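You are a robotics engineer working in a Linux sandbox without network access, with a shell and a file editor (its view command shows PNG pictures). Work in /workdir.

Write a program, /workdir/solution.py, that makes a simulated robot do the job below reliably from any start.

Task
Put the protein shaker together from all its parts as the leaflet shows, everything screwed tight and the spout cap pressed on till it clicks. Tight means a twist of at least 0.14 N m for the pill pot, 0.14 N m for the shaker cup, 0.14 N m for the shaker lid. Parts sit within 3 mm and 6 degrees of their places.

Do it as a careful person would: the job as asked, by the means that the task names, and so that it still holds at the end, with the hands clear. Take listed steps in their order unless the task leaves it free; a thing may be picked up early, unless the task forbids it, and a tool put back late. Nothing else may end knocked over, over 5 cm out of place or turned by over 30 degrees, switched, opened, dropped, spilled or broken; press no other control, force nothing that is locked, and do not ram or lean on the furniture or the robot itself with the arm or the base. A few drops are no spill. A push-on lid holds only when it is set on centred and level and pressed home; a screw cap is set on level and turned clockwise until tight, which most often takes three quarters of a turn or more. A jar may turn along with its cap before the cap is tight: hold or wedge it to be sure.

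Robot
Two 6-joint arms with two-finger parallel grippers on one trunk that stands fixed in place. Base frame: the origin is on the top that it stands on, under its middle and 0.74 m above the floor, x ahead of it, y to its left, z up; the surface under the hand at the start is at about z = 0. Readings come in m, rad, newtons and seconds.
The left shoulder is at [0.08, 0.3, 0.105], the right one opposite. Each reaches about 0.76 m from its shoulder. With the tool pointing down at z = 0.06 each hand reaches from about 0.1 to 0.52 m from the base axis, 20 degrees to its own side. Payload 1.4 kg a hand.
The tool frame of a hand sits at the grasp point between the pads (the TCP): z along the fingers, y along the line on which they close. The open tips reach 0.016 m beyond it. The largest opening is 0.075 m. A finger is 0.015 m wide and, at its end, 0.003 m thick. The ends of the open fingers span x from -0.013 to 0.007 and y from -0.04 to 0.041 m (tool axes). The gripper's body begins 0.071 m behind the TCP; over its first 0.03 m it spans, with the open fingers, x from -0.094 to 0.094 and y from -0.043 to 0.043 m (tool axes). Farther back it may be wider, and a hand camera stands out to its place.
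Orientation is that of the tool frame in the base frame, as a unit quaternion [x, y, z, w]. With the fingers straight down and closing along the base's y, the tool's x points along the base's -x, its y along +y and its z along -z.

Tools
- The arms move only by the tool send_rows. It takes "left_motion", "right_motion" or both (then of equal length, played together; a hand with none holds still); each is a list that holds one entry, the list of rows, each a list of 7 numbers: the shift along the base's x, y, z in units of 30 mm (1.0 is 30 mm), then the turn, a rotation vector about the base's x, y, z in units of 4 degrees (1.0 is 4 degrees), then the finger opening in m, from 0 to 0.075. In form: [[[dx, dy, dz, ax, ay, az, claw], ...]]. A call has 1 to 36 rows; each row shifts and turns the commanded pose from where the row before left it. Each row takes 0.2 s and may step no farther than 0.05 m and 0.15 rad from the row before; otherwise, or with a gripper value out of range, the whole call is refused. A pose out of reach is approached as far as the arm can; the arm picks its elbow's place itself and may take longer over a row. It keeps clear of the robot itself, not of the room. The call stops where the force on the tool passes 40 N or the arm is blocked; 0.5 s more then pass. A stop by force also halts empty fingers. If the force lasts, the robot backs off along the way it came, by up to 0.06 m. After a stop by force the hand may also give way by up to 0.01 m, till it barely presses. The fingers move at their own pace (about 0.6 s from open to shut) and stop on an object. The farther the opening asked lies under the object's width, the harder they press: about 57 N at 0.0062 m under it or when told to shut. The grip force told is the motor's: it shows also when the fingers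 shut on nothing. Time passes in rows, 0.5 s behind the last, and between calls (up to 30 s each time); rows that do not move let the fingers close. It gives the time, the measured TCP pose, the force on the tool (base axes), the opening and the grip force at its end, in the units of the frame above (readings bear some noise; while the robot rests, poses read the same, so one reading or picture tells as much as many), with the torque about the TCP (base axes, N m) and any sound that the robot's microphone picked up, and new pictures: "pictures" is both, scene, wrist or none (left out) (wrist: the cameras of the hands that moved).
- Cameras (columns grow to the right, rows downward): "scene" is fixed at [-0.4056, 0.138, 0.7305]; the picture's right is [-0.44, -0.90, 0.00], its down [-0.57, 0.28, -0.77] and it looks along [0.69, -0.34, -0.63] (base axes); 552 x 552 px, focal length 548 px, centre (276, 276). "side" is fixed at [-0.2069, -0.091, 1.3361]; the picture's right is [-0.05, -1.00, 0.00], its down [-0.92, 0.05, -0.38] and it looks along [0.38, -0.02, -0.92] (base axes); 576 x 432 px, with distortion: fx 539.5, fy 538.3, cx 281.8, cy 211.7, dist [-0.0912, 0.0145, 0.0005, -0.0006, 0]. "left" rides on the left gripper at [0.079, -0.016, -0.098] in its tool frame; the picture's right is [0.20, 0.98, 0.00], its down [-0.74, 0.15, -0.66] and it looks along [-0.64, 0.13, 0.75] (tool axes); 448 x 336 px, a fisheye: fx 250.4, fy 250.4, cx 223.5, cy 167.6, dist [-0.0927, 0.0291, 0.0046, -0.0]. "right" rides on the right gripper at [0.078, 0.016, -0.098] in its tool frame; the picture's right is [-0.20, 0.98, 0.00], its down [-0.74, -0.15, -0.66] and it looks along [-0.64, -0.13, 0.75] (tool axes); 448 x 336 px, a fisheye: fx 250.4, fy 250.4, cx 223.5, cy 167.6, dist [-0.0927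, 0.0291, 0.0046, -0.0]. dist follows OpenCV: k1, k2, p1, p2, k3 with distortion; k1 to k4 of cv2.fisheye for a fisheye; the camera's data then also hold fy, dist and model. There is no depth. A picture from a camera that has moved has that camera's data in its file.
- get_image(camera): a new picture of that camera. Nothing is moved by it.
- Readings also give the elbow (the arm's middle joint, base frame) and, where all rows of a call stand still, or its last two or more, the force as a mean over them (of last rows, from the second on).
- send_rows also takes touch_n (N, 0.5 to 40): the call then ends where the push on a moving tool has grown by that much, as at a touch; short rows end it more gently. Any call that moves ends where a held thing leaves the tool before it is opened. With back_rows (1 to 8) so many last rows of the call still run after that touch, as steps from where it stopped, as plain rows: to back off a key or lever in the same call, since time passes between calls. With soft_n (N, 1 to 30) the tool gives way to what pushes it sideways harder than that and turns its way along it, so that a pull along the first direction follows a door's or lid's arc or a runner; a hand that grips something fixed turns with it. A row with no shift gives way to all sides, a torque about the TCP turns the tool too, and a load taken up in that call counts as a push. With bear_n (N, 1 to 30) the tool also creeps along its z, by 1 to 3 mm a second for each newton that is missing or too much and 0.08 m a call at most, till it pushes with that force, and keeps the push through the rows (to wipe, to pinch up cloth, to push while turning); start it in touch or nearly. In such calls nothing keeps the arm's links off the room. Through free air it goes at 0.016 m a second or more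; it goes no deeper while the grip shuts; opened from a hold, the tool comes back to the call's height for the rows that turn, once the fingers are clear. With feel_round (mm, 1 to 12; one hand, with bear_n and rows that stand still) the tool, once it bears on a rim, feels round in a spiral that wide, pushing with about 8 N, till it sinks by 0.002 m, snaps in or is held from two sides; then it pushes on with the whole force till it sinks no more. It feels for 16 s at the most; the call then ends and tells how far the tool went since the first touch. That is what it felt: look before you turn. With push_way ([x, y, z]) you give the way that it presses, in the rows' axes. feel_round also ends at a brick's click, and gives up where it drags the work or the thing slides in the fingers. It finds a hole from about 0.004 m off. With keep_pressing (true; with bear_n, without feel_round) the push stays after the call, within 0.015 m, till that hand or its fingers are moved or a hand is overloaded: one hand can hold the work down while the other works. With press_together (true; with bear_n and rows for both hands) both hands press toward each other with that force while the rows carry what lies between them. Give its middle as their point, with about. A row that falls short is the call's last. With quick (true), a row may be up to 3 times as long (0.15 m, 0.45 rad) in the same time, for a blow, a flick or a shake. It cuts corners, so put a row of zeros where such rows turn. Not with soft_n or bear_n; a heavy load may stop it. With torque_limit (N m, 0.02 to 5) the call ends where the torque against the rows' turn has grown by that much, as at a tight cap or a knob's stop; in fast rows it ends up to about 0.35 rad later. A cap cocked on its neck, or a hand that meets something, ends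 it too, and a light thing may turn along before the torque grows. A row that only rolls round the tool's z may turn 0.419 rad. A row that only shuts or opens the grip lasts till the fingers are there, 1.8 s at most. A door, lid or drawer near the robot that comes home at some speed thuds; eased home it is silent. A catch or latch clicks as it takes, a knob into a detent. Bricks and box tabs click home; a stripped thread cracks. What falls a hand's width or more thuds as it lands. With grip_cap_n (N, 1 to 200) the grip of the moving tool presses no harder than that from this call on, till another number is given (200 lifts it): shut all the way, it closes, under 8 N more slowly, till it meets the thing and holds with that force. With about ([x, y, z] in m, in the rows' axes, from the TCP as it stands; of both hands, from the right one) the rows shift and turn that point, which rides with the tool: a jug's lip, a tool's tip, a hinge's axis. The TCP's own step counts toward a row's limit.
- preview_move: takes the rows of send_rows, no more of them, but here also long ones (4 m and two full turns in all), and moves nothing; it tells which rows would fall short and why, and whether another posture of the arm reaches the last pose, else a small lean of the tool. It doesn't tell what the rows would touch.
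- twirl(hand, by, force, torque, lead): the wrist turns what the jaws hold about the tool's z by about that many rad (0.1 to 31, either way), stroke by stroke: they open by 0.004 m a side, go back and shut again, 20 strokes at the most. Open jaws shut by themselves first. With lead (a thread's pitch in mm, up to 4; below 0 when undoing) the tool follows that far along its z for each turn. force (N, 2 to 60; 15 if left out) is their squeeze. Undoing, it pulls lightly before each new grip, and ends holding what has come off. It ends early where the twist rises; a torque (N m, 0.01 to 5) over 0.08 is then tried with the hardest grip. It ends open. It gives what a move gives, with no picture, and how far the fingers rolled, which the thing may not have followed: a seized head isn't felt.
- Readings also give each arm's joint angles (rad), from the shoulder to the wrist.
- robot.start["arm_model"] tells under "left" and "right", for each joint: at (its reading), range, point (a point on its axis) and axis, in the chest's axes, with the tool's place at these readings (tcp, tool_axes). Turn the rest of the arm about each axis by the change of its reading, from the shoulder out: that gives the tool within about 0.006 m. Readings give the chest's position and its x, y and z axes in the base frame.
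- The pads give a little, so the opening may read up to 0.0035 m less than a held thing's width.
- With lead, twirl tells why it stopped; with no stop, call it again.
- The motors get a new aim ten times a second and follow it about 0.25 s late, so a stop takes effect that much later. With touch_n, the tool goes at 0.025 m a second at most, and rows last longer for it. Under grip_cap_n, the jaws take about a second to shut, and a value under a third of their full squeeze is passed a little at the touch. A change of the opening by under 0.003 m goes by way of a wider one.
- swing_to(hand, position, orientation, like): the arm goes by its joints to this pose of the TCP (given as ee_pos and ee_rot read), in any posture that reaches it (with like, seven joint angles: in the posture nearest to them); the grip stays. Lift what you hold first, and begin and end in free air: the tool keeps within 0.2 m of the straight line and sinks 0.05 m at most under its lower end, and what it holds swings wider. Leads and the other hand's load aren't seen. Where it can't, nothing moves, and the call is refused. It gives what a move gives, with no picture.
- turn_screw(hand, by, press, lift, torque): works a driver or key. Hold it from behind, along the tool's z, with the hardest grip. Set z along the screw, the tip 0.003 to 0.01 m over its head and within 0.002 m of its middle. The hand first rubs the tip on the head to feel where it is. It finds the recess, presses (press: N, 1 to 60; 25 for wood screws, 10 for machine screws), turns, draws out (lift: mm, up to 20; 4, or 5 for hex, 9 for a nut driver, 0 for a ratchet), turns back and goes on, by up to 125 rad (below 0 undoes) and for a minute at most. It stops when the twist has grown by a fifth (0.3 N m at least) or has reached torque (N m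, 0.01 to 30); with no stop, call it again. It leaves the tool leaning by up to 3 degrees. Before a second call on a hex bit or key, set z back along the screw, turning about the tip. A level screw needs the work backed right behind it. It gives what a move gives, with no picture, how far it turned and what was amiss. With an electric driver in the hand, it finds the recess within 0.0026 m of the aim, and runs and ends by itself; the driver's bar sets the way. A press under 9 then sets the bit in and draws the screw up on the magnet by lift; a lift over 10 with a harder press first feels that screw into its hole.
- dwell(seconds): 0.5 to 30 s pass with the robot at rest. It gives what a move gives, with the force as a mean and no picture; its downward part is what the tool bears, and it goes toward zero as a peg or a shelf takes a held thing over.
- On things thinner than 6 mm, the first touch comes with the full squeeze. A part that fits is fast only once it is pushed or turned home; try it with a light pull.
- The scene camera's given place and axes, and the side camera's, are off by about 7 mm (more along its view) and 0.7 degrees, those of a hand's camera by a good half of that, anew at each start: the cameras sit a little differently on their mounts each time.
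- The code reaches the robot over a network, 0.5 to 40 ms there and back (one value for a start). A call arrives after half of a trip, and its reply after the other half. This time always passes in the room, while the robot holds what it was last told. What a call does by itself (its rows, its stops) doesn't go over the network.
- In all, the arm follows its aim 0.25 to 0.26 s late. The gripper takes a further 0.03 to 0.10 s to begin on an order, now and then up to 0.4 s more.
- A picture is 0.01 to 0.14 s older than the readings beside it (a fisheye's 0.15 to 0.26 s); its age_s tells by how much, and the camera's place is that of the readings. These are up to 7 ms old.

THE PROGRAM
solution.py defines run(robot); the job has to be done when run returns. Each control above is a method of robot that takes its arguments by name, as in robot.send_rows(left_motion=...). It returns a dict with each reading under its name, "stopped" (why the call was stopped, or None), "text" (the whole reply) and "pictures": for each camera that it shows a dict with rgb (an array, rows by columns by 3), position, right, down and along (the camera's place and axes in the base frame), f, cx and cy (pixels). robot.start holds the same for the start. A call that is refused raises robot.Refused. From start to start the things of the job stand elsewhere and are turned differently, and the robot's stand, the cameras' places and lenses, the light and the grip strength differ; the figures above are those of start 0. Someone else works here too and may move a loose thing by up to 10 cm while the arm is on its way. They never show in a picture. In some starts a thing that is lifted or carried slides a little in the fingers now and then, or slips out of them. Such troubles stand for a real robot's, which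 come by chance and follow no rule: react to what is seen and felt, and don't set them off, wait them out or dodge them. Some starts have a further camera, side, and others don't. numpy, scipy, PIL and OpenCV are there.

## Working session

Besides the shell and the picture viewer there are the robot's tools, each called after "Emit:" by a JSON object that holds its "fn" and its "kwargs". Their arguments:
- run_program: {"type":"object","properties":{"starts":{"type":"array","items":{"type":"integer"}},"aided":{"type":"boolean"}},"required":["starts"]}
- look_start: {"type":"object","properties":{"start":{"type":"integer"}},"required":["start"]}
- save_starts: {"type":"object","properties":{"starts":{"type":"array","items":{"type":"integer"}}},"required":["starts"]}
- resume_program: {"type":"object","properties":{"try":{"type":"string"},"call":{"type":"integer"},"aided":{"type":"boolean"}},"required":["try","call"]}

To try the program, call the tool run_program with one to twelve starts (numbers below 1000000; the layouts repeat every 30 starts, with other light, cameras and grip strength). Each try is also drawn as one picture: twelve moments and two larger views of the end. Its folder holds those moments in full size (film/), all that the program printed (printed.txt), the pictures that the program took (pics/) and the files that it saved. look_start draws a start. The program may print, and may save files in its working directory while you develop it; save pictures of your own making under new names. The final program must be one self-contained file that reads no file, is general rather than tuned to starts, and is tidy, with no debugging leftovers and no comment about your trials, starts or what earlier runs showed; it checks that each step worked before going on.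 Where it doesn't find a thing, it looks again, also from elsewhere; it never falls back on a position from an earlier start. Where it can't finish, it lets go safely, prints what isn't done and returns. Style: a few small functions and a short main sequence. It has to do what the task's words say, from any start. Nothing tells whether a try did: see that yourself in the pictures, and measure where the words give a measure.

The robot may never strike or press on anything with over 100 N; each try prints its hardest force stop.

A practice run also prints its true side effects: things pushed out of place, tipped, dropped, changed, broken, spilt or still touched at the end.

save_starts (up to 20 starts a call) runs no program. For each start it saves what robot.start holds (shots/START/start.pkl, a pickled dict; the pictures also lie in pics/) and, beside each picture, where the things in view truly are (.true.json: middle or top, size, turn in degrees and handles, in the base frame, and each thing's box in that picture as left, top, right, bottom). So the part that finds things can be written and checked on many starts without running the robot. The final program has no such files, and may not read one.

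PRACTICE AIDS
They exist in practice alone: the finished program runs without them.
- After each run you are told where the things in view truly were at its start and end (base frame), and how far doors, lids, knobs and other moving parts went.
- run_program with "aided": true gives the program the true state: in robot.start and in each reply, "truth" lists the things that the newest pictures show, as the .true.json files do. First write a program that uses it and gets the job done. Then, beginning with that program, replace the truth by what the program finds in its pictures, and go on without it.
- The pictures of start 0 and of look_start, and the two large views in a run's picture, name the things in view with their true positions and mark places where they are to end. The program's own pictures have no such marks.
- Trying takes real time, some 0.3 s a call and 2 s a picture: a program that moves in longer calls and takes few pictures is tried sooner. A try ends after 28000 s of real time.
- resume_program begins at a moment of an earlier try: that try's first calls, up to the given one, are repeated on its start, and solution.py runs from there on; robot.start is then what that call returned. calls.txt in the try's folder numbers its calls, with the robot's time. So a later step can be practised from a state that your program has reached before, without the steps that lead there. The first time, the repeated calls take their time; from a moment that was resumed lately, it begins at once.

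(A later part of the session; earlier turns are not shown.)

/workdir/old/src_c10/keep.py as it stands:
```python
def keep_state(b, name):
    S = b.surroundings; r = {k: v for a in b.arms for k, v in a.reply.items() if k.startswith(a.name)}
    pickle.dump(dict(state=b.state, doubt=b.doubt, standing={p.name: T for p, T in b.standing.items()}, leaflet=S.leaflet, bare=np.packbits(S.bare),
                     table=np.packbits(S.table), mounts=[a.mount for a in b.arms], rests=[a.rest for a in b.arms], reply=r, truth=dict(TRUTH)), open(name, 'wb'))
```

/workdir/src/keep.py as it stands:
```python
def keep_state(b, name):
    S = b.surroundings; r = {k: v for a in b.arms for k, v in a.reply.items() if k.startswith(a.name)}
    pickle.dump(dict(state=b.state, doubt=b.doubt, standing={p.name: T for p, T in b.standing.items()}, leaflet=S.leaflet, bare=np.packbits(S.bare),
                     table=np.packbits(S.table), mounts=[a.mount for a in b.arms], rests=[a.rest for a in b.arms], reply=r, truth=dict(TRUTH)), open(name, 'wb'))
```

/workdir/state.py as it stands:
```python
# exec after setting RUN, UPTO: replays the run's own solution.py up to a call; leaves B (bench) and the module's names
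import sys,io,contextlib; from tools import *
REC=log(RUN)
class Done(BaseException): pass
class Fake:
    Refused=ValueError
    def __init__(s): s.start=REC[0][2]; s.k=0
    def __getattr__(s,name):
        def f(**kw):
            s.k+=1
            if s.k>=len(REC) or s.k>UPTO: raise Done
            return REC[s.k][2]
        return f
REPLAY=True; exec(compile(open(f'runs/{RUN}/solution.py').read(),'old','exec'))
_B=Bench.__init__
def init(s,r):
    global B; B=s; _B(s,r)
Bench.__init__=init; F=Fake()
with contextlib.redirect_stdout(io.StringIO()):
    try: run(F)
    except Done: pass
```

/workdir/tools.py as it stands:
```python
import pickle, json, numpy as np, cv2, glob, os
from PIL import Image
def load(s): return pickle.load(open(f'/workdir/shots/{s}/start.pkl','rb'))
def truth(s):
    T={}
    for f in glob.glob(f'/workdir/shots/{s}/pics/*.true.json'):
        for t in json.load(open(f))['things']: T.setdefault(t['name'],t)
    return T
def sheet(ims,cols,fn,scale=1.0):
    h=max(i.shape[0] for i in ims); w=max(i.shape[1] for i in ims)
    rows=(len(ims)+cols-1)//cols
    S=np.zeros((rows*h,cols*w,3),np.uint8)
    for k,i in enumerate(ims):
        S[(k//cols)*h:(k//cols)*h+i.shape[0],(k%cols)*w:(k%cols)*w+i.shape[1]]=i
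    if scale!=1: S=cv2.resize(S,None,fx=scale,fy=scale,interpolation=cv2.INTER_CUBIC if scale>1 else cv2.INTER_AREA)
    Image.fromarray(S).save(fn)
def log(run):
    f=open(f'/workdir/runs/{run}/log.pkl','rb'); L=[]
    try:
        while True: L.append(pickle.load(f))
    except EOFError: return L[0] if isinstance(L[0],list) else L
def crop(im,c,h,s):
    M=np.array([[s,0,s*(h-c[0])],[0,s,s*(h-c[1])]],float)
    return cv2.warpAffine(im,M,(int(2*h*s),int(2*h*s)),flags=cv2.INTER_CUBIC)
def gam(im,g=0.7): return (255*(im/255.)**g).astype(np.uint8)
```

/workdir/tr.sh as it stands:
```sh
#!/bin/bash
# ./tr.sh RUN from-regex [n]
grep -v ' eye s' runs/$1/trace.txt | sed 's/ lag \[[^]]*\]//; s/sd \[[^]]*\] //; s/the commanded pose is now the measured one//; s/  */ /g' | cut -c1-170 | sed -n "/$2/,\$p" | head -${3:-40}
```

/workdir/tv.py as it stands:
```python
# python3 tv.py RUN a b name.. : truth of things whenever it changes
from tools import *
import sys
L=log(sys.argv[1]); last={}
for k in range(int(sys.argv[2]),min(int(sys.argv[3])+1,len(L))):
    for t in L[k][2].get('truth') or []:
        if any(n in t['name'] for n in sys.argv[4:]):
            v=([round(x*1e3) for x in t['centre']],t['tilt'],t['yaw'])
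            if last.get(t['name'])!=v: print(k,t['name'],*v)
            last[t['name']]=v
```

Emit:
{"fn": "run_program", "kwargs": {"starts": [60,63,124,69,72,77,80,81], "aided": true}}

```text
start 60: the program ran to its end; ended at 1619 s after 832 calls; force stops 0; side effects: none; picture: runs/039_start60/film.png
truly, at the start (base frame, m): powder pot middle [0.306, -0.023, 0.025], turned 176.0 degrees; powder scoop middle [0.09, 0.122, 0.022], turned 77.0 degrees; pill divider middle [0.113, -0.162, 0.012], turned -63.0 degrees; carry loop middle [0.449, -0.112, 0.004], turned -62.0 degrees; mixing grid middle [0.276, -0.129, 0.01], turned -45.0 degrees; pill pot middle [0.14, -0.072, 0.019], turned -137.0 degrees; shaker cup middle [0.544, -0.204, 0.081], turned 151.0 degrees; shaker lid middle [0.363, -0.274, 0.016], turned -121.0 degrees; spout cap middle [0.225, -0.217, 0.01], turned 156.0 degrees; red day pod middle [0.508, -0.446, 0.014], turned -41.0 degrees; green day pod middle [0.566, -0.388, 0.014], turned -48.0 degrees; blue day pod middle [0.624, -0.33, 0.014], turned -39.0 degrees; leaflet middle [0.475, 0.112, 0.133], turned -48.0 degrees; yellow day pod middle [0.558, -0.496, 0.014], turned -43.0 degrees; purple day pod middle [0.616, -0.438, 0.014], turned -47.0 degrees; pink day pod middle [0.674, -0.38, 0.014], turned -42.0 degrees
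truly, at the end (base frame, m): powder pot middle [0.307, -0.022, 0.025], turned 171.0 degrees; carry loop middle [0.3, -0.032, 0.218], turned -123.0 degrees; mixing grid middle [0.307, -0.021, 0.234], turned -52.0 degrees; pill pot middle [0.307, -0.022, 0.059], turned 8.0 degrees; shaker cup middle [0.307, -0.022, 0.151], turned 4.0 degrees; shaker lid middle [0.328, -0.173, 0.016], turned -97.0 degrees; spout cap middle [0.225, -0.217, 0.01], turned 156.0 degrees; leaflet middle [0.475, 0.112, 0.133], turned -48.0 degrees; red day pod middle [0.508, -0.446, 0.014], turned -41.0 degrees; green day pod middle [0.566, -0.388, 0.014], turned -48.0 degrees; yellow day pod middle [0.558, -0.496, 0.014], turned -43.0 degrees
#446 PRINT FORCED DROP carry loop [ 475.  -276.3  225.4]
#448 PRINT Trouble: the held thing left the tool.
#592 PRINT FORCED DROP lid [ 324.5 -173.2  159.5]
#594 PRINT Trouble: the held thing left the tool.
#621 PRINT Trouble: the lid is not where it was.
#646 PRINT Trouble: the lid is not where it was.
#671 PRINT Trouble: the lid is not where it was.
#695 PRINT Trouble: the lid is not where it was.
#721 PRINT Trouble: the lid is not where it was.
#746 PRINT Trouble: the lid is not where it was.
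#778 PRINT Trouble: the fingers missed the lid.
#804 PRINT Trouble: the lid is not where it was.
#829 PRINT Trouble: the lid is not where it was.
#832 PRINT Not done: put on the lid, tighten the lid, put on the spout cap.
calls 833 cpu 216

start 63: the program ran to its end; ended at 1710 s after 919 calls; force stops 0; side effects: none; picture: runs/039_start63/film.png
truly, at the start (base frame, m): powder pot middle [0.156, -0.126, 0.025], turned -71.0 degrees; powder scoop middle [0.247, -0.016, 0.022], turned -120.0 degrees; pill divider middle [0.456, 0.009, 0.012], turned -87.0 degrees; carry loop middle [0.341, -0.406, 0.004], turned -135.0 degrees; mixing grid middle [0.238, -0.12, 0.01], turned 101.0 degrees; pill pot middle [0.352, -0.302, 0.019], turned -179.0 degrees; shaker cup middle [0.368, -0.067, 0.081], turned -130.0 degrees; shaker lid middle [0.178, -0.28, 0.016], turned -109.0 degrees; spout cap middle [0.371, -0.228, 0.01], turned -161.0 degrees; leaflet middle [0.628, -0.21, 0.133], turned -90.0 degrees; blue day pod middle [0.408, -0.625, 0.014], turned -84.0 degrees; green day pod middle [0.326, -0.625, 0.014], turned -93.0 degrees; red day pod middle [0.244, -0.625, 0.014], turned -86.0 degrees; orange day pod middle [0.49, -0.66, 0.014], turned -95.0 degrees; pink day pod middle [0.408, -0.695, 0.014], turned -87.0 degrees; purple day pod middle [0.326, -0.695, 0.014], turned -92.0 degrees
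truly, at the end (base frame, m): powder pot middle [0.305, 0.075, 0.025], turned 34.0 degrees; pill divider middle [0.306, 0.07, 0.065], turned -166.0 degrees; carry loop middle [0.305, 0.061, 0.218], turned -90.0 degrees; mixing grid middle [0.305, 0.074, 0.234], turned 115.0 degrees; pill pot middle [0.305, 0.075, 0.059], turned 28.0 degrees; shaker cup middle [0.305, 0.075, 0.151], turned 20.0 degrees; shaker lid middle [0.305, 0.075, 0.239], turned -121.0 degrees; spout cap middle [0.305, 0.075, 0.249], turned -116.0 degrees; red day pod middle [0.244, -0.625, 0.014], turned -86.0 degrees; green day pod middle [0.326, -0.625, 0.014], turned -93.0 degrees; blue day pod middle [0.408, -0.625, 0.014], turned -84.0 degrees; yellow day pod middle [0.244, -0.695, 0.014], turned -88.0 degrees; purple day pod middle [0.326, -0.695, 0.014], turned -92.0 degrees
#119 PRINT FORCED DROP pill pot [ 337.8 -292.    55.6]
#121 PRINT Trouble: the held thing left the tool.
#351 PRINT FORCED DROP divider [406.4  28.8 116.5]
#353 PRINT Trouble: the held thing left the tool.
#398 PRINT Trouble: the divider is not where it seemed to be.
#919 PRINT The shaker is put together.
calls 920 cpu 301

start 124: the program ran to its end; ended at 1592 s after 898 calls; force stops 0; side effects: none; picture: runs/039_start124/film.png
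truly, at the start (base frame, m): powder pot middle [0.359, -0.123, 0.025], turned -166.0 degrees; powder scoop middle [0.441, -0.208, 0.022], turned 38.0 degrees; pill divider middle [0.087, -0.089, 0.012], turned 60.0 degrees; carry loop middle [0.513, -0.154, 0.004], turned -172.0 degrees; mixing grid middle [0.276, -0.175, 0.01], turned -145.0 degrees; pill pot middle [0.292, -0.041, 0.019], turned 173.0 degrees; shaker cup middle [0.252, -0.427, 0.081], turned -76.0 degrees; shaker lid middle [0.405, -0.288, 0.016], turned -116.0 degrees; spout cap middle [0.185, -0.096, 0.01], turned 129.0 degrees; red day pod middle [0.544, -0.482, 0.014], turned -41.0 degrees; green day pod middle [0.602, -0.424, 0.014], turned -48.0 degrees; blue day pod middle [0.66, -0.366, 0.014], turned -39.0 degrees; leaflet middle [0.522, 0.083, 0.133], turned -45.0 degrees; yellow day pod middle [0.593, -0.531, 0.014], turned -43.0 degrees; purple day pod middle [0.651, -0.473, 0.014], turned -47.0 degrees; pink day pod middle [0.709, -0.415, 0.014], turned -42.0 degrees
truly, at the end (base frame, m): powder pot middle [0.363, -0.102, 0.025], turned -163.0 degrees; pill divider middle [0.36, -0.106, 0.065], turned 145.0 degrees; carry loop middle [0.35, -0.104, 0.218], turned -171.0 degrees; mixing grid middle [0.363, -0.101, 0.234], turned -135.0 degrees; pill pot middle [0.363, -0.102, 0.059], turned -95.0 degrees; shaker cup middle [0.363, -0.102, 0.151], turned 162.0 degrees; shaker lid middle [0.363, -0.102, 0.239], turned 89.0 degrees; spout cap middle [0.363, -0.102, 0.249], turned 128.0 degrees; red day pod middle [0.544, -0.482, 0.014], turned -41.0 degrees; leaflet middle [0.522, 0.083, 0.133], turned -45.0 degrees
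#38 PRINT Trouble: the shaker is not where it was.
#151 PRINT FORCED DROP pill pot [292.9 -41.2  79.8]
#153 PRINT Trouble: the held thing left the tool.
#398 PRINT FORCED DROP cup [ 330.6 -350.4  106.8]
#400 PRINT Trouble: the held thing left the tool.
#898 PRINT The shaker is put together.
calls 899 cpu 246

start 69: the program ran to its end; ended at 2491 s after 1232 calls; force stops 1, the hardest at 40 N; side effects: none; picture: runs/039_start69/film.png
truly, at the start (base frame, m): powder pot middle [0.268, 0.112, 0.025], turned -103.0 degrees; powder scoop middle [0.545, 0.167, 0.022], turned -17.0 degrees; pill divider middle [0.48, -0.154, 0.012], turned -50.0 degrees; carry loop middle [0.435, -0.001, 0.004], turned -98.0 degrees; mixing grid middle [0.332, -0.217, 0.01], turned 4.0 degrees; pill pot middle [0.379, 0.106, 0.019], turned -136.0 degrees; shaker cup middle [0.549, 0.009, 0.081], turned -78.0 degrees; shaker lid middle [0.241, 0.022, 0.016], turned -15.0 degrees; spout cap middle [0.4, -0.109, 0.01], turned -163.0 degrees; leaflet middle [0.353, 0.338, 0.133], turned -2.0 degrees
truly, at the end (base frame, m): powder pot middle [0.252, -0.181, 0.025], turned 75.0 degrees; carry loop middle [0.241, -0.188, 0.218], turned -151.0 degrees; pill pot middle [0.252, -0.181, 0.059], turned 8.0 degrees; shaker cup middle [0.252, -0.181, 0.151], turned 131.0 degrees; shaker lid middle [0.252, -0.181, 0.239], turned 140.0 degrees; spout cap middle [0.252, -0.181, 0.249], turned 114.0 degrees; leaflet middle [0.353, 0.338, 0.133], turned -2.0 degrees
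#78 PRINT Trouble: the fingers missed the scoop.
#222 PRINT Trouble: the pill pot is not where it was.
#244 PRINT Trouble: the shaker is not where it seemed to be.
#280 PRINT Trouble: the lid is not where it was.
#317 PRINT Trouble: the lid is not where it was.
#353 PRINT Trouble: the lid is not where it was.
#569 PRINT Trouble: the cup is not where it was.
#793 PRINT FORCED DROP carry loop [271.4  48.6 220.4]
#795 PRINT Trouble: the held thing left the tool.
#1103 PRINT FORCED DROP spout cap [ 371.1 -163.6  208.7]
#1105 PRINT Trouble: the held thing left the tool.
#1206 PRINT Trouble: the spout cap does not seem to sit right.
#1232 PRINT The shaker is put together.
calls 1233 cpu 504

start 72: the program ran to its end; ended at 1695 s after 948 calls; force stops 0; side effects: none; picture: runs/039_start72/film.png
truly, at the start (base frame, m): powder pot middle [0.108, 0.117, 0.025], turned 105.0 degrees; powder scoop middle [0.303, -0.066, 0.022], turned -37.0 degrees; pill divider middle [0.294, -0.146, 0.012], turned -74.0 degrees; carry loop middle [0.441, -0.017, 0.004], turned -138.0 degrees; mixing grid middle [0.245, 0.136, 0.01], turned 126.0 degrees; pill pot middle [0.522, -0.143, 0.019], turned -2.0 degrees; shaker cup middle [0.668, 0.062, 0.081], turned -97.0 degrees; shaker lid middle [0.446, 0.106, 0.016], turned -174.0 degrees; spout cap middle [0.318, 0.003, 0.01], turned -111.0 degrees; leaflet middle [0.39, 0.343, 0.133], turned -3.0 degrees
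truly, at the end (base frame, m): powder pot middle [0.408, -0.175, 0.025], turned 174.0 degrees; carry loop middle [0.395, -0.173, 0.218], turned 170.0 degrees; mixing grid middle [0.408, -0.175, 0.234], turned 133.0 degrees; pill pot middle [0.408, -0.175, 0.059], turned 170.0 degrees; shaker cup middle [0.408, -0.175, 0.151], turned 44.0 degrees; shaker lid middle [0.408, -0.175, 0.239], turned -30.0 degrees; spout cap middle [0.408, -0.175, 0.249], turned -142.0 degrees; leaflet middle [0.39, 0.343, 0.133], turned -3.0 degrees
#324 PRINT FORCED DROP divider [ 296.8 -196.   124.1]
#326 PRINT Trouble: the held thing left the tool.
#352 PRINT Trouble: the divider is not where it was.
#685 PRINT FORCED DROP mixing grid [301.   13.  203.6]
#687 PRINT Trouble: the held thing left the tool.
#948 PRINT The shaker is put together.
calls 949 cpu 278

start 77: the program ran to its end; ended at 2188 s after 1146 calls; force stops 0; side effects: none; picture: runs/039_start77/film.png
truly, at the start (base frame, m): powder pot middle [0.256, 0.309, 0.025], turned 6.0 degrees; powder scoop middle [0.206, 0.152, 0.022], turned 54.0 degrees; pill divider middle [0.467, 0.242, 0.012], turned 100.0 degrees; carry loop middle [0.148, 0.015, 0.004], turned 165.0 degrees; mixing grid middle [0.433, 0.314, 0.01], turned 85.0 degrees; pill pot middle [0.293, 0.515, 0.019], turned 97.0 degrees; shaker cup middle [0.391, 0.178, 0.081], turned 142.0 degrees; shaker lid middle [0.295, 0.13, 0.016], turned -35.0 degrees; spout cap middle [0.345, 0.003, 0.01], turned 88.0 degrees; pink day pod middle [0.408, -0.295, 0.014], turned -87.0 degrees; blue day pod middle [0.408, -0.225, 0.014], turned -84.0 degrees; purple day pod middle [0.326, -0.295, 0.014], turned -92.0 degrees; orange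 day pod middle [0.49, -0.26, 0.014], turned -95.0 degrees; green day pod middle [0.326, -0.225, 0.014], turned -93.0 degrees; yellow day pod middle [0.244, -0.295, 0.014], turned -88.0 degrees; red day pod middle [0.244, -0.225, 0.014], turned -86.0 degrees
truly, at the end (base frame, m): powder pot middle [0.263, -0.03, 0.025], turned -40.0 degrees; carry loop middle [0.258, -0.042, 0.218], turned -119.0 degrees; mixing grid middle [0.263, -0.03, 0.234], turned 25.0 degrees; pill pot middle [0.263, -0.03, 0.059], turned 63.0 degrees; shaker cup middle [0.263, -0.03, 0.151], turned -83.0 degrees; shaker lid middle [0.321, 0.093, 0.016], turned -46.0 degrees; spout cap middle [0.345, 0.003, 0.01], turned 88.0 degrees; yellow day pod middle [0.244, -0.295, 0.014], turned -88.0 degrees; purple day pod middle [0.326, -0.295, 0.014], turned -92.0 degrees; red day pod middle [0.244, -0.225, 0.014], turned -86.0 degrees; green day pod middle [0.326, -0.225, 0.014], turned -93.0 degrees; pink day pod middle [0.408, -0.295, 0.014], turned -87.0 degrees; pill caddy middle [0.288, -0.5, 0.009], turned -90.0 degrees; caddy handle middle [0.414, -0.5, 0.032], turned -90.0 degrees; blue day pod middle [0.408, -0.225, 0.014], turned -84.0 degrees; orange day pod middle [0.49, -0.26, 0.014], turned -95.0 degrees
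#495 PRINT FORCED DROP carry loop [183.7  39.  149.4]
#497 PRINT Trouble: the held thing left the tool.
#670 PRINT FORCED DROP lid [321.4  91.3 175.8]
#672 PRINT Trouble: the held thing left the tool.
#699 PRINT Trouble: the lid is not where it was.
#726 PRINT Trouble: the lid is not where it was.
#749 PRINT Trouble: the lid is not seen at the shaker.
#793 PRINT Trouble: the fingers missed the shaker.
#831 PRINT Trouble: the fingers missed the shaker.
#868 PRINT Trouble: the fingers missed the shaker.
#906 PRINT Trouble: the fingers missed the shaker.
#942 PRINT Trouble: the fingers missed the shaker.
#981 PRINT Trouble: the fingers missed the shaker.
#1020 PRINT Trouble: the fingers missed the shaker.
#1061 PRINT Trouble: the fingers missed the shaker.
#1101 PRINT Trouble: the fingers missed the shaker.
#1140 PRINT Trouble: the fingers missed the shaker.
#1146 PRINT Not done: tighten the lid, put on the spout cap.
calls 1147 cpu 287

start 80: the program ran to its end; ended at 1445 s after 870 calls; force stops 0; side effects: none; picture: runs/039_start80/film.png
truly, at the start (base frame, m): powder pot middle [0.25, -0.037, 0.025], turned -156.0 degrees; powder scoop middle [0.13, -0.096, 0.022], turned -138.0 degrees; pill divider middle [0.329, -0.079, 0.012], turned -174.0 degrees; carry loop middle [0.431, -0.409, 0.004], turned 95.0 degrees; mixing grid middle [0.176, -0.197, 0.01], turned -37.0 degrees; pill pot middle [0.29, -0.157, 0.019], turned 168.0 degrees; shaker cup middle [0.361, -0.239, 0.081], turned -87.0 degrees; shaker lid middle [0.247, -0.308, 0.016], turned -174.0 degrees; spout cap middle [0.501, -0.238, 0.01], turned -45.0 degrees; leaflet middle [0.477, 0.049, 0.133], turned -47.0 degrees; green day pod middle [0.602, -0.494, 0.014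], turned -48.0 degrees; red day pod middle [0.544, -0.552, 0.014], turned -41.0 degrees; blue day pod middle [0.66, -0.436, 0.014], turned -39.0 degrees; purple day pod middle [0.651, -0.544, 0.014], turned -47.0 degrees; orange day pod middle [0.742, -0.403, 0.014], turned -50.0 degrees; yellow day pod middle [0.593, -0.602, 0.014], turned -43.0 degrees
truly, at the end (base frame, m): powder pot middle [0.305, -0.002, 0.025], turned -133.0 degrees; carry loop middle [0.317, -0.007, 0.218], turned -26.0 degrees; mixing grid middle [0.305, -0.001, 0.234], turned -15.0 degrees; pill pot middle [0.305, -0.002, 0.059], turned 25.0 degrees; shaker cup middle [0.305, -0.002, 0.151], turned 110.0 degrees; shaker lid middle [0.305, -0.002, 0.239], turned 85.0 degrees; spout cap middle [0.305, -0.002, 0.249], turned -15.0 degrees; leaflet middle [0.477, 0.049, 0.133], turned -47.0 degrees
#123 PRINT FORCED DROP pill pot [ 292.  -149.7   52.9]
#125 PRINT Trouble: the held thing left the tool.
#532 PRINT FORCED DROP carry loop [ 279.4 -303.8  318.8]
#534 PRINT Trouble: the held thing left the tool.
#870 PRINT The shaker is put together.
calls 871 cpu 187

start 81: the program ran to its end; ended at 1821 s after 983 calls; force stops 1, the hardest at 51 N; side effects: none; picture: runs/039_start81/film.png
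truly, at the start (base frame, m): powder pot middle [0.287, -0.088, 0.025], turned -91.0 degrees; powder scoop middle [0.466, -0.277, 0.022], turned 61.0 degrees; pill divider middle [0.436, -0.041, 0.012], turned -66.0 degrees; carry loop middle [0.144, -0.422, 0.004], turned -17.0 degrees; mixing grid middle [0.096, -0.129, 0.01], turned 138.0 degrees; pill pot middle [0.429, -0.153, 0.019], turned 88.0 degrees; shaker cup middle [0.291, -0.505, 0.081], turned 47.0 degrees; shaker lid middle [0.289, -0.302, 0.016], turned 155.0 degrees; spout cap middle [0.38, -0.492, 0.01], turned 81.0 degrees; red day pod middle [0.244, -0.625, 0.014], turned -86.0 degrees; yellow day pod middle [0.244, -0.695, 0.014], turned -88.0 degrees; green day pod middle [0.326, -0.625, 0.014], turned -93.0 degrees; purple day pod middle [0.326, -0.695, 0.014], turned -92.0 degrees; blue day pod middle [0.408, -0.625, 0.014], turned -84.0 degrees; pink day pod middle [0.408, -0.695, 0.014], turned -87.0 degrees; orange day pod middle [0.49, -0.66, 0.014], turned -95.0 degrees
truly, at the end (base frame, m): powder pot middle [0.287, -0.086, 0.025], turned -102.0 degrees; carry loop middle [0.283, -0.099, 0.218], turned -106.0 degrees; mixing grid middle [0.287, -0.086, 0.234], turned 136.0 degrees; pill pot middle [0.287, -0.086, 0.059], turned -131.0 degrees; shaker cup middle [0.287, -0.086, 0.151], turned 9.0 degrees; shaker lid middle [0.287, -0.086, 0.239], turned 51.0 degrees; spout cap middle [0.287, -0.086, 0.249], turned 156.0 degrees; red day pod middle [0.244, -0.625, 0.014], turned -86.0 degrees; green day pod middle [0.326, -0.625, 0.014], turned -93.0 degrees; blue day pod middle [0.408, -0.625, 0.014], turned -84.0 degrees; yellow day pod middle [0.244, -0.695, 0.014], turned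 -88.0 degrees; purple day pod middle [0.326, -0.695, 0.014], turned -92.0 degrees
#114 PRINT FORCED DROP pill pot [311.5 -99.1 117.8]
#116 PRINT Trouble: the held thing left the tool.
#418 PRINT FORCED DROP cup [ 362.  -355.4  101.9]
#420 PRINT Trouble: the held thing left the tool.
#444 PRINT Trouble: stopped in row 4 (right hand): the force on the tool passed its limit at 51 N (the readings are from after the stop); the commanded pose is now the me
#646 PRINT Trouble: the carry loop is not where it was.
#983 PRINT The shaker is put together.
calls 984 cpu 285
```

```bash
cd /workdir; for r in runs/039_*; do cp $r/state.pkl states/$(basename $r).pkl; done; ./tr.sh 039_start60 'FORCED DROP lid' 45; python3 tv.py 039_start60 585 900 lid 'powder pot'; echo; ./tr.sh 039_start77 'FORCED DROP lid' 45;  python3 tv.py 039_start77 660 1200 lid 'powder pot' | head
```

```text
#592 PRINT FORCED DROP lid [ 324.5 -173.2 159.5]
#593 TEXT heard: thud
#594 PRINT Trouble: the held thing left the tool.
#611 watch [15. 50.] 0.190 worth 2.8 room 0.025 clear 0.313
#613 watch [90. 50.] 0.190 worth 3.9 room 0.025 clear 0.330
#615 watch [15. 35.] 0.190 worth 1.8 room 0.023 clear 0.309
#619 on shaker [19.5 3.1 5.1] [13.1 -2.7 -5. ] lean 3
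#619 on shaker [43.5 10.2 5.9] [ 8.9 12.8 27.9] lean 3
#619 l seated [ 2.2 4.4 26.7] F [ 1. -0.9 0.4] Tz 0.050 w 0.0186 true [ 21. -154. -222.5] tilt 0 0 yaw -97.0 0.0
#621 look right lid None score 0.18 colour 0.14
#621 PRINT Trouble: the lid is not where it was.
#636 watch [45. 35.] 0.190 worth 2.2 room 0.023 clear 0.332
#638 watch [75. 50.] 0.190 worth 2.0 room 0.025 clear 0.332
#640 watch [ 0. 50.] 0.190 worth 1.5 room 0.019 clear 0.267
#644 on shaker [ 3.3 2.5 12. ] [ 11.6 1.5 -10.6] lean 6
#644 on shaker [6.5 9.5 9.6] [ 9.6 -1.6 9.3] lean 2
#644 l seated [5.8 8.6 8.6] F [ 0. -1.5 -1.3] Tz 0.070 w 0.0186 true [ 21. -154. -222.5] tilt 0 0 yaw -97.0 0.0
#646 look right lid None score 0.19 colour 0.30
#646 PRINT Trouble: the lid is not where it was.
#661 watch [75. 35.] 0.190 worth 1.5 room 0.023 clear 0.329
#663 watch [45. 50.] 0.190 worth 1.9 room 0.025 clear 0.329
#665 watch [30. 50.] 0.190 worth 1.1 room 0.025 clear 0.329
#669 on shaker [7.5 5.3 3.7] [ 4.1 7.1 -14.6] lean 1
#669 on shaker [11.3 9.4 50.9] [-0.7 4.7 28.5] lean 3
#669 l seated [ 7.6 4.1 27.2] F [ 0.4 -0.6 2.1] Tz 0.080 w 0.0186 true [ 21. -154. -222.5] tilt 0 0 yaw -97.0 0.0
#671 look right lid None score 0.20 colour 0.27
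#671 PRINT Trouble: the lid is not where it was.
#686 watch [60. 35.] 0.190 worth 0.9 room 0.023 clear 0.331
#688 watch [90. 50.] 0.190 worth 0.9 room 0.025 clear 0.331
#690 watch [15. 35.] 0.190 worth 0.9 room 0.023 clear 0.311
#693 on shaker [ 9.3 10.2 2.3] [ 5.5 15.5 -9.7] lean 0
#693 on shaker [6.5 8.2 7.5] [ 9.2 11.8 10.2] lean 2
#693 l seated [ 5.3 3.1 10.1] F [ 0.3 -0.6 0.9] Tz -0.020 w 0.0186 true [ 21. -154. -222.5] tilt 0 0 yaw -97.0 0.0
#695 look left lid None score 0.09 colour 0.16
#695 PRINT Trouble: the lid is not where it was.
#710 watch [90. 35.] 0.190 worth 0.7 room 0.018 clear 0.317
#712 watch [30. 35.] 0.190 worth 0.8 room 0.023 clear 0.317
#714 watch [ 0. 50.] 0.190 worth 0.8 room 0.019 clear 0.264
#719 on shaker [ 2.8 3.6 13.1] [ -1.2 -10.7 -11. ] lean 3
#719 on shaker [15.7 4.9 11.3] [11.4 -9.2 26.2] lean 2
#719 l seated [-10.2 -0.7 27.6] F [-0.2 -0.5 -1.8] Tz 0.050 w 0.0405 true [ 21. -154. -222.5] tilt 0 0 yaw -97.0 0.0
#721 look left lid None score 0.18 colour 0.24
#721 PRINT Trouble: the lid is not where it was.
#736 watch [60. 50.] 0.190 worth 0.5 room 0.024 clear 0.323
#738 watch [90. 50.] 0.190 worth 0.3 room 0.025 clear 0.323
585 powder pot [307, -19, 25] 0 166.0
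585 shaker lid [364, -274, 16] 0 -121.0
589 shaker lid [364, -276, 16] 0 -121.0
590 shaker lid [362, -275, 59] 0 -121.0
592 shaker lid [328, -173, 175] 0 -98.0
593 shaker lid [328, -173, 16] 0 -97.0
684 powder pot [307, -19, 25] 0 167.0
772 powder pot [307, -19, 25] 1 166.0
774 powder pot [307, -19, 25] 0 166.0
778 powder pot [307, -20, 25] 1 167.0
780 powder pot [306, -21, 25] 1 167.0
781 powder pot [306, -20, 25] 0 167.0
817 powder pot [307, -22, 25] 0 171.0

#670 PRINT FORCED DROP lid [321.4 91.3 175.8]
#671 TEXT heard: thud
#672 PRINT Trouble: the held thing left the tool.
#690 watch [30. 35.] 0.190 worth 3.0 room 0.029 clear 0.349
#692 watch [90. 50.] 0.190 worth 3.7 room 0.030 clear 0.351
#694 watch [30. 50.] 0.190 worth 1.7 room 0.030 clear 0.350
#697 on shaker [ 1.1 6.9 21.8] [11.7 -1.8 10.5] lean 2
#697 on shaker [ 6.8 3. 10.9] [ 4.9 4.3 10.1] lean 2
#697 l seated [ 0.7 -3.9 10.5] F [-1. -0.4 0.6] Tz 0.070 w 0.0179 true [ 53. 124. -222.5] tilt 0 0 yaw -46.0 -84.0
#699 look left lid None score 0.32 colour 0.34
#699 PRINT Trouble: the lid is not where it was.
#715 watch [60. 35.] 0.190 worth 2.5 room 0.027 clear 0.349
#717 watch [90. 50.] 0.190 worth 1.3 room 0.027 clear 0.349
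#719 watch [45. 50.] 0.190 worth 1.3 room 0.027 clear 0.349
#723 on shaker [ 3.5 7. 44.6] [ 6. 8.7 -6.9] lean 1
#723 on shaker [ 4.8 4.1 15.3] [7.2 9. 7.7] lean 5
#723 l seated [ 0.7 -5.7 -8.1] F [ 0.4 -0.8 1.7] Tz 0.030 w 0.04 true [ 53. 124. -222.5] tilt 0 0 yaw -46.0 -84.0
#726 look left lid None score 0.15 colour 0.08
#726 PRINT Trouble: the lid is not where it was.
#741 watch [75. 35.] 0.190 worth 1.6 room 0.026 clear 0.349
#743 watch [30. 35.] 0.190 worth 1.0 room 0.028 clear 0.347
#745 watch [75. 50.] 0.190 worth 0.8 room 0.026 clear 0.349
#749 on shaker [ 4.4 1.5 12.8] [ 7.8 10.8 -9.5] lean 1
#749 on shaker [6.8 6.5 7.1] [11. 19.8 8.4] lean 1
#749 PRINT Trouble: the lid is not seen at the shaker.
#763 watch [45. 35.] 0.190 worth 0.8 room 0.027 clear 0.351
#765 watch [60. 50.] 0.190 worth 0.6 room 0.026 clear 0.351
#767 watch [90. 50.] 0.190 worth 0.5 room 0.026 clear 0.351
#771 on shaker [1.8 5.7 7.5] [ 3.4 5.9 -9.3] lean 4
#771 on shaker [8.2 8.6 5.2] [-1.8 4.5 9.7] lean 2
#771 l seated [ 0.5 -1.3 5.3] F [-0.6 -0.2 -2.3] Tz 0.010 w 0.04 true [ 53. 124. -222.5] tilt 0 0 yaw -46.0 -84.0
#771 == tighten lid t 1352
#771 twist left 24.755 [-105. 60. 95. 25.]
#773 look left shaker [-0.1 0.1 0.3] score 0.45 colour 0.56
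#782 l hold [0. 0. 0.] F [-0.7 0.2 -0.7] Tz 0.040 w 0.0574 true [268. -31. 0.] tilt 0 0 yaw -41.0 -84.0
#784 look right shaker [0.1 0.1 0.6] score 0.25 colour 0.31
#793 PRINT Trouble: the fingers missed the shaker.
#811 twist left 24.822 [-105. 60. 95. 25.]
#814 look left shaker [-0.2 0. 0. ] score 0.44 colour 0.56
#823 l hold [0. 0. 0.] F [-0.1 0. -0.4] Tz -0.050 w 0.0574 true [268. -31. 0.] tilt 0 0 yaw -41.0 -84.0
#825 look right shaker [0.1 0.2 0.8] score 0.25 colour 0.28
#831 PRINT Trouble: the fingers missed the shaker.
#849 twist left 24.928 [-105. 60. 95. 25.]
#852 look left shaker [-0.1 0.1 0.1] score 0.43 colour 0.56
#857 l hold [0. 0. 0.] F [ 0.5 -0.6 -0.2] Tz -0.030 w 0.0574 true [268. -31. 0.] tilt 0 0 yaw -41.0 -84.0
660 powder pot [268, -31, 25] 0 -41.0
660 shaker lid [295, 130, 16] 0 -35.0
667 shaker lid [296, 131, 16] 0 -35.0
668 shaker lid [296, 132, 60] 0 -35.0
670 shaker lid [324, 94, 192] 0 -39.0
671 shaker lid [321, 93, 16] 0 -46.0
871 powder pot [267, -31, 25] 0 -40.0
894 powder pot [266, -31, 25] 0 -40.0
895 powder pot [266, -30, 25] 0 -40.0
896 powder pot [266, -31, 25] 0 -40.0
```

```bash
cd /workdir && grep -H -A2 'on shaker' runs/03[6-9]*/trace.txt | grep -v ' eye s' | sed 's/runs.//; s/trace.txt.//; s/ lag \[[^]]*\]//; s/sd \[[^]]*\] //; s/F \[.*true/true/; s/  */ /g' | grep -v '^--' | grep -v 039_start60 | grep -v 039_start77 | grep -E 'on shaker|seated' | cut -c1-130; cat dump.py
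```

```text
036_start13/#86 on shaker [0. 0. 0.] [-2.1 5.4 3.9] lean 3
036_start13/#86 on shaker [0. 0. 0.] [-6.3 -3. 51.4] lean 9
037_start23/#82 on shaker [0. 0. 0.] [-12.3 -4.5 -12.7] lean 2
037_start23/#82 on shaker [0. 0. 0.] [ -3.9 -14. 54.5] lean 2
038_start46/#183 on shaker [28.3 17.2 0.3] [-1.1 2.1 5.8] lean 2
038_start46/#183 on shaker [10.4 0.2 0. ] [ 4.2 12.3 45.2] lean 5
039_start124/#178 on shaker [0. 0.3 0. ] [10. 6. 7.8] lean 5
039_start124/#178 on shaker [0. 0. 0.] [-2.4 -9.7 13.4] lean 2
039_start124/#433 on shaker [0. 0. 0.] [-14.2 4.2 5.4] lean 3
039_start124/#433 on shaker [0. 0. 0.] [-1.7 1.4 0.2] lean 1
039_start63/#145 on shaker [0. 0. 0.9] [-0.8 -3.8 6.2] lean 2
039_start63/#145 on shaker [0. 0. 0.6] [-0.8 -2.4 7.6] lean 3
039_start63/#378 on shaker [0.1 1.8 0. ] [ -0.4 -12.5 -12.9] lean 1
039_start63/#378 on shaker [0. 0.7 0.6] [-12.7 7.8 32.7] lean 5
039_start63/#420 on shaker [0. 0. 0.] [-7.9 -9.8 -7.7] lean 2
039_start63/#420 on shaker [0.2 0. 0.1] [ 3.2 -3.7 30.2] lean 3
039_start69/#819 on shaker [0. 0. 0.] [13.4 1.3 -6.9] lean 4
039_start69/#819 on shaker [0. 1.3 0. ] [-5.8 -7. 14.5] lean 1
039_start69/#1129 on shaker [0. 0. 0.] [18.9 0.6 -4.1] lean 0
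039_start69/#1129 on shaker [0. 0. 0.] [12.3 -0.3 15.9] lean 2
039_start69/#1229 on shaker [60.4 25.7 20.9] [ 3.2 -0.4 -0.7] lean 1
039_start69/#1229 on shaker [19.6 22.8 21.8] [ 6.5 9.1 20.3] lean 2
039_start72/#350 on shaker [0. 2.3 0. ] [-6.7 -8. 18.5] lean 13
039_start72/#350 on shaker [ 0. 10.1 14.4] [-12.7 -0.3 11.9] lean 1
039_start72/#350 l seated [ 4.4 0.5 12.2] true [-109.2 -18.8 -53. ] tilt 0 0 yaw -40.0 -179.0
039_start72/#374 on shaker [0. 0.3 0. ] [ 7.1 -0.2 3.6] lean 12
039_start72/#374 on shaker [1.9 1.5 4. ] [-9.9 -2.5 11.6] lean 2
039_start72/#712 on shaker [0. 0. 0.] [-0.5 -1.7 -9. ] lean 1
039_start72/#712 on shaker [0. 0. 0.] [-1.7 -1. 3.3] lean 0
039_start80/#150 on shaker [0. 0.6 0. ] [-2.9 -3.8 3.1] lean 1
039_start80/#150 on shaker [0. 0.6 0. ] [-9.9 -4. 4.7] lean 3
039_start80/#559 on shaker [0. 0. 0.] [-3.3 -0.2 -6.3] lean 2
039_start80/#559 on shaker [0. 0. 0.] [ 0.1 10.2 21.3] lean 2
039_start81/#140 on shaker [0. 6. 0.] [ -1.6 -11.7 -10.5] lean 5
039_start81/#140 on shaker [0. 0.2 0. ] [ 0.9 -7.9 18.4] lean 2
039_start81/#475 on shaker [0. 0. 0.1] [-1. -0.2 -0.8] lean 2
039_start81/#475 on shaker [0. 0. 0.1] [-2.3 0.8 0.9] lean 1
# python3 dump.py RUN [all] : replays; saves the state after the survey (states/) and, with all, the inputs of off_seat (seats/)
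import sys,pickle; RUN=sys.argv[1]; ALL=len(sys.argv)>2; UPTO=10**6; SEATS=[]
src=open('state.py').read().replace("with contextlib","""
exec(open('src/keep.py').read())
_s=survey
def survey2(b,_):
    _s(b,_); keep_state(b,'states/%s.pkl'%RUN)
    if not ALL: raise Done
survey2.__name__='survey'; STEPS[0]=(survey2,None)
_V=View.__init__
def vinit(s,p,pose=None): _V(s,p,pose); s.picture=p
View.__init__=vinit
_o=off_seat
def off_seat(bench,part,pose,seat,views):
    below={SCOOP: POWDER_POT, PILL_POT: POWDER_POT, DIVIDER: PILL_POT, CUP: PILL_POT, CAP: LID}.get(part, CUP)
    SEATS.append(dict(k=F.k,part=part.name,pose=pose,seat=seat,shaker=bench.pose(bench.shaker),tubes=bench.shaker.shape.tubes,
      held=[a.name for a in bench.arms if a.load],others=[(s.tubes,s.boxes,T) for s,T in bench.hiding([bench.shaker,part])],
      views=[(v.arm.name,v.picture,v.pose,np.packbits(v.free>0.5)) for v in views],truth=dict(TRUTH),
      true=(true_pose(part)-true_pose(below))[:3,3]-[0,0,part.seat-below.seat]))
    return _o(bench,part,pose,seat,views)
with contextlib""")
exec(src)
if ALL: pickle.dump(SEATS,open('seats/%s.pkl'%RUN,'wb'))
```

```bash
cd /workdir && ./tr.sh 039_start69 '== survey' 75 | grep -v -E '^#[0-9]+ (watch|[lr] \[)' ; python3 tv.py 039_start69 30 600 'powder pot' scoop 'pill pot' lid cup | awk '{k=$2$3; gsub(/[][,]/,""); if(!(k in x) || (x[k]-$4)^2+(y[k]-$5)^2>9){print; x[k]=$4;y[k]=$5}}' | head -50
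```

```text
#0 == survey t 0
#33 == choose_site t 80
#33 relocate shaker left 0.071 0.265
#36 look left shaker [-0. -0.2 0.1] score 0.43 colour 0.95
#51 relocate shaker right 0.281 0.308
#54 look right shaker [-0.1 -0.2 -0.1] score 0.39 colour 0.94
#67 relocate shaker right 0.323 0.308
#67 relocate shaker left 0.323 0.308
#67 == put_on scoop t 178
#67 relocate scoop left -0.989 0.017
#70 look left scoop [-0. 0.2 -0. ] score 0.63 colour 0.88
#72 TEXT the left forearm leant on something, up to 18 N
#73 TEXT the left forearm leant on something, up to 22 N
#74 TEXT the left forearm leant on something, up to 21 N
#75 TEXT the left forearm leant on something, up to 20 N
#76 TEXT the left forearm leant on something, up to 21 N
#77 TEXT the left forearm leant on something, up to 22 N
#78 TEXT the left forearm leant on something, up to 33 N / hardest press of base, trunk or arm so far: 33 N
#78 PRINT Trouble: the fingers missed the scoop.
#79 TEXT the left forearm leant on something, up to 25 N / hardest press of base, trunk or arm so far: 33 N
#80 TEXT the left forearm leant on something, up to 33 N / hardest press of base, trunk or arm so far: 33 N
#81 TEXT the left forearm leant on something, up to 29 N / hardest press of base, trunk or arm so far: 33 N / stops so far: 1, the hardest at 40 N / stopped in row 4 (lef
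#82 TEXT hardest press of base, trunk or arm so far: 33 N / stops so far: 1, the hardest at 40 N
#85 TEXT hardest press of base, trunk or arm so far: 33 N / stops so far: 1, the hardest at 40 N
#86 TEXT hardest press of base, trunk or arm so far: 33 N / stops so far: 1, the hardest at 40 N
#87 TEXT hardest press of base, trunk or arm so far: 33 N / stops so far: 1, the hardest at 40 N
#88 TEXT hardest press of base, trunk or arm so far: 33 N / stops so far: 1, the hardest at 40 N
#89 TEXT hardest press of base, trunk or arm so far: 33 N / stops so far: 1, the hardest at 40 N
#90 TEXT hardest press of base, trunk or arm so far: 33 N / stops so far: 1, the hardest at 40 N
#91 TEXT hardest press of base, trunk or arm so far: 33 N / stops so far: 1, the hardest at 40 N
#92 TEXT hardest press of base, trunk or arm so far: 33 N / stops so far: 1, the hardest at 40 N
#93 TEXT hardest press of base, trunk or arm so far: 33 N / stops so far: 1, the hardest at 40 N
#94 TEXT hardest press of base, trunk or arm so far: 33 N / stops so far: 1, the hardest at 40 N
#95 TEXT hardest press of base, trunk or arm so far: 33 N / stops so far: 1, the hardest at 40 N
#96 TEXT hardest press of base, trunk or arm so far: 33 N / stops so far: 1, the hardest at 40 N
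#97 TEXT hardest press of base, trunk or arm so far: 33 N / stops so far: 1, the hardest at 40 N
#98 TEXT hardest press of base, trunk or arm so far: 33 N / stops so far: 1, the hardest at 40 N
#99 TEXT hardest press of base, trunk or arm so far: 33 N / stops so far: 1, the hardest at 40 N
#100 TEXT hardest press of base, trunk or arm so far: 33 N / stops so far: 1, the hardest at 40 N
#101 TEXT hardest press of base, trunk or arm so far: 33 N / stops so far: 1, the hardest at 40 N
#101 rests shaker [ 0. 90. 180.] [80.2 25.2 57.3] true tilt 0
#102 TEXT hardest press of base, trunk or arm so far: 33 N / stops so far: 1, the hardest at 40 N
#105 TEXT hardest press of base, trunk or arm so far: 33 N / stops so far: 1, the hardest at 40 N
#106 TEXT hardest press of base, trunk or arm so far: 33 N / stops so far: 1, the hardest at 40 N
#107 TEXT hardest press of base, trunk or arm so far: 33 N / stops so far: 1, the hardest at 40 N
#108 TEXT hardest press of base, trunk or arm so far: 33 N / stops so far: 1, the hardest at 40 N
#109 TEXT hardest press of base, trunk or arm so far: 33 N / stops so far: 1, the hardest at 40 N
#110 TEXT hardest press of base, trunk or arm so far: 33 N / stops so far: 1, the hardest at 40 N
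#111 TEXT hardest press of base, trunk or arm so far: 33 N / stops so far: 1, the hardest at 40 N
#112 TEXT hardest press of base, trunk or arm so far: 33 N / stops so far: 1, the hardest at 40 N
#113 TEXT hardest press of base, trunk or arm so far: 33 N / stops so far: 1, the hardest at 40 N
#114 TEXT hardest press of base, trunk or arm so far: 33 N / stops so far: 1, the hardest at 40 N
#115 TEXT hardest press of base, trunk or arm so far: 33 N / stops so far: 1, the hardest at 40 N
#116 TEXT hardest press of base, trunk or arm so far: 33 N / stops so far: 1, the hardest at 40 N
#117 TEXT hardest press of base, trunk or arm so far: 33 N / stops so far: 1, the hardest at 40 N
#118 TEXT hardest press of base, trunk or arm so far: 33 N / stops so far: 1, the hardest at 40 N
#119 TEXT hardest press of base, trunk or arm so far: 33 N / stops so far: 1, the hardest at 40 N
#120 TEXT hardest press of base, trunk or arm so far: 33 N / stops so far: 1, the hardest at 40 N
#121 TEXT hardest press of base, trunk or arm so far: 33 N / stops so far: 1, the hardest at 40 N
#122 TEXT hardest press of base, trunk or arm so far: 33 N / stops so far: 1, the hardest at 40 N
#123 TEXT hardest press of base, trunk or arm so far: 33 N / stops so far: 1, the hardest at 40 N
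#123 rests scoop [ 0. 90. 90. 148.] [11.1 28.4 30.4 18.9] true tilt 90
#123 turn up scoop right tilt 144 lean 90 room -5
#124 TEXT hardest press of base, trunk or arm so far: 33 N / stops so far: 1, the hardest at 40 N
#125 TEXT hardest press of base, trunk or arm so far: 33 N / stops so far: 1, the hardest at 40 N
#126 TEXT hardest press of base, trunk or arm so far: 33 N / stops so far: 1, the hardest at 40 N
#126 look right scoop [0.3 0.1 0.9] score 0.31 colour 0.91
#127 TEXT hardest press of base, trunk or arm so far: 33 N / stops so far: 1, the hardest at 40 N
#128 TEXT hardest press of base, trunk or arm so far: 33 N / stops so far: 1, the hardest at 40 N
30 powder pot 268 112 25 0 -103.0
30 powder scoop 545 167 22 0 -17.0
30 pill pot 379 106 19 0 -136.0
30 shaker cup 549 9 81 0 -78.0
30 shaker lid 241 22 16 0 -15.0
42 powder pot 270 109 75 0 -103.0
44 powder pot 257 -78 74 1 91.0
58 powder pot 259 -75 25 0 92.0
61 powder pot 257 -177 77 0 76.0
72 shaker cup 554 7 83 4 -79.0
73 shaker cup 547 10 82 2 -79.0
74 powder scoop 541 171 23 7 -17.0
74 shaker cup 540 13 84 7 -79.0
75 shaker cup 536 13 85 10 -79.0
76 shaker cup 532 13 85 12 -79.0
78 powder scoop 551 172 25 20 -46.0
80 powder scoop 554 168 22 0 -49.0
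80 shaker cup 531 16 86 15 -79.0
81 powder scoop 514 219 18 91 123.0
81 pill pot 356 106 19 0 -123.0
81 shaker cup 537 6 31 89 -109.0
82 powder scoop 516 216 18 90 125.0
82 shaker cup 571 102 29 90 70.0
128 pill pot 354 103 19 0 -123.0
129 shaker cup 570 97 29 90 70.0
130 shaker cup 568 92 29 90 70.0
135 powder scoop 517 220 69 89 133.0
137 powder scoop 150 2 68 88 -111.0
140 powder scoop 146 3 20 88 -113.0
145 shaker lid 219 -43 16 0 -11.0
163 powder scoop 434 -216 67 26 -89.0
165 powder scoop 430 -214 30 26 -92.0
167 powder scoop 435 -227 22 0 -87.0
183 powder scoop 438 -226 64 0 -87.0
185 powder scoop 257 -179 87 1 -149.0
216 powder pot 252 -181 25 0 78.0
216 powder scoop 252 -181 26 0 -150.0
390 pill pot 352 100 20 0 -124.0
393 pill pot 252 -179 108 0 -168.0
395 pill pot 248 -182 87 0 -169.0
403 pill pot 251 -180 76 1 -169.0
505 pill pot 254 -181 60 1 10.0
```

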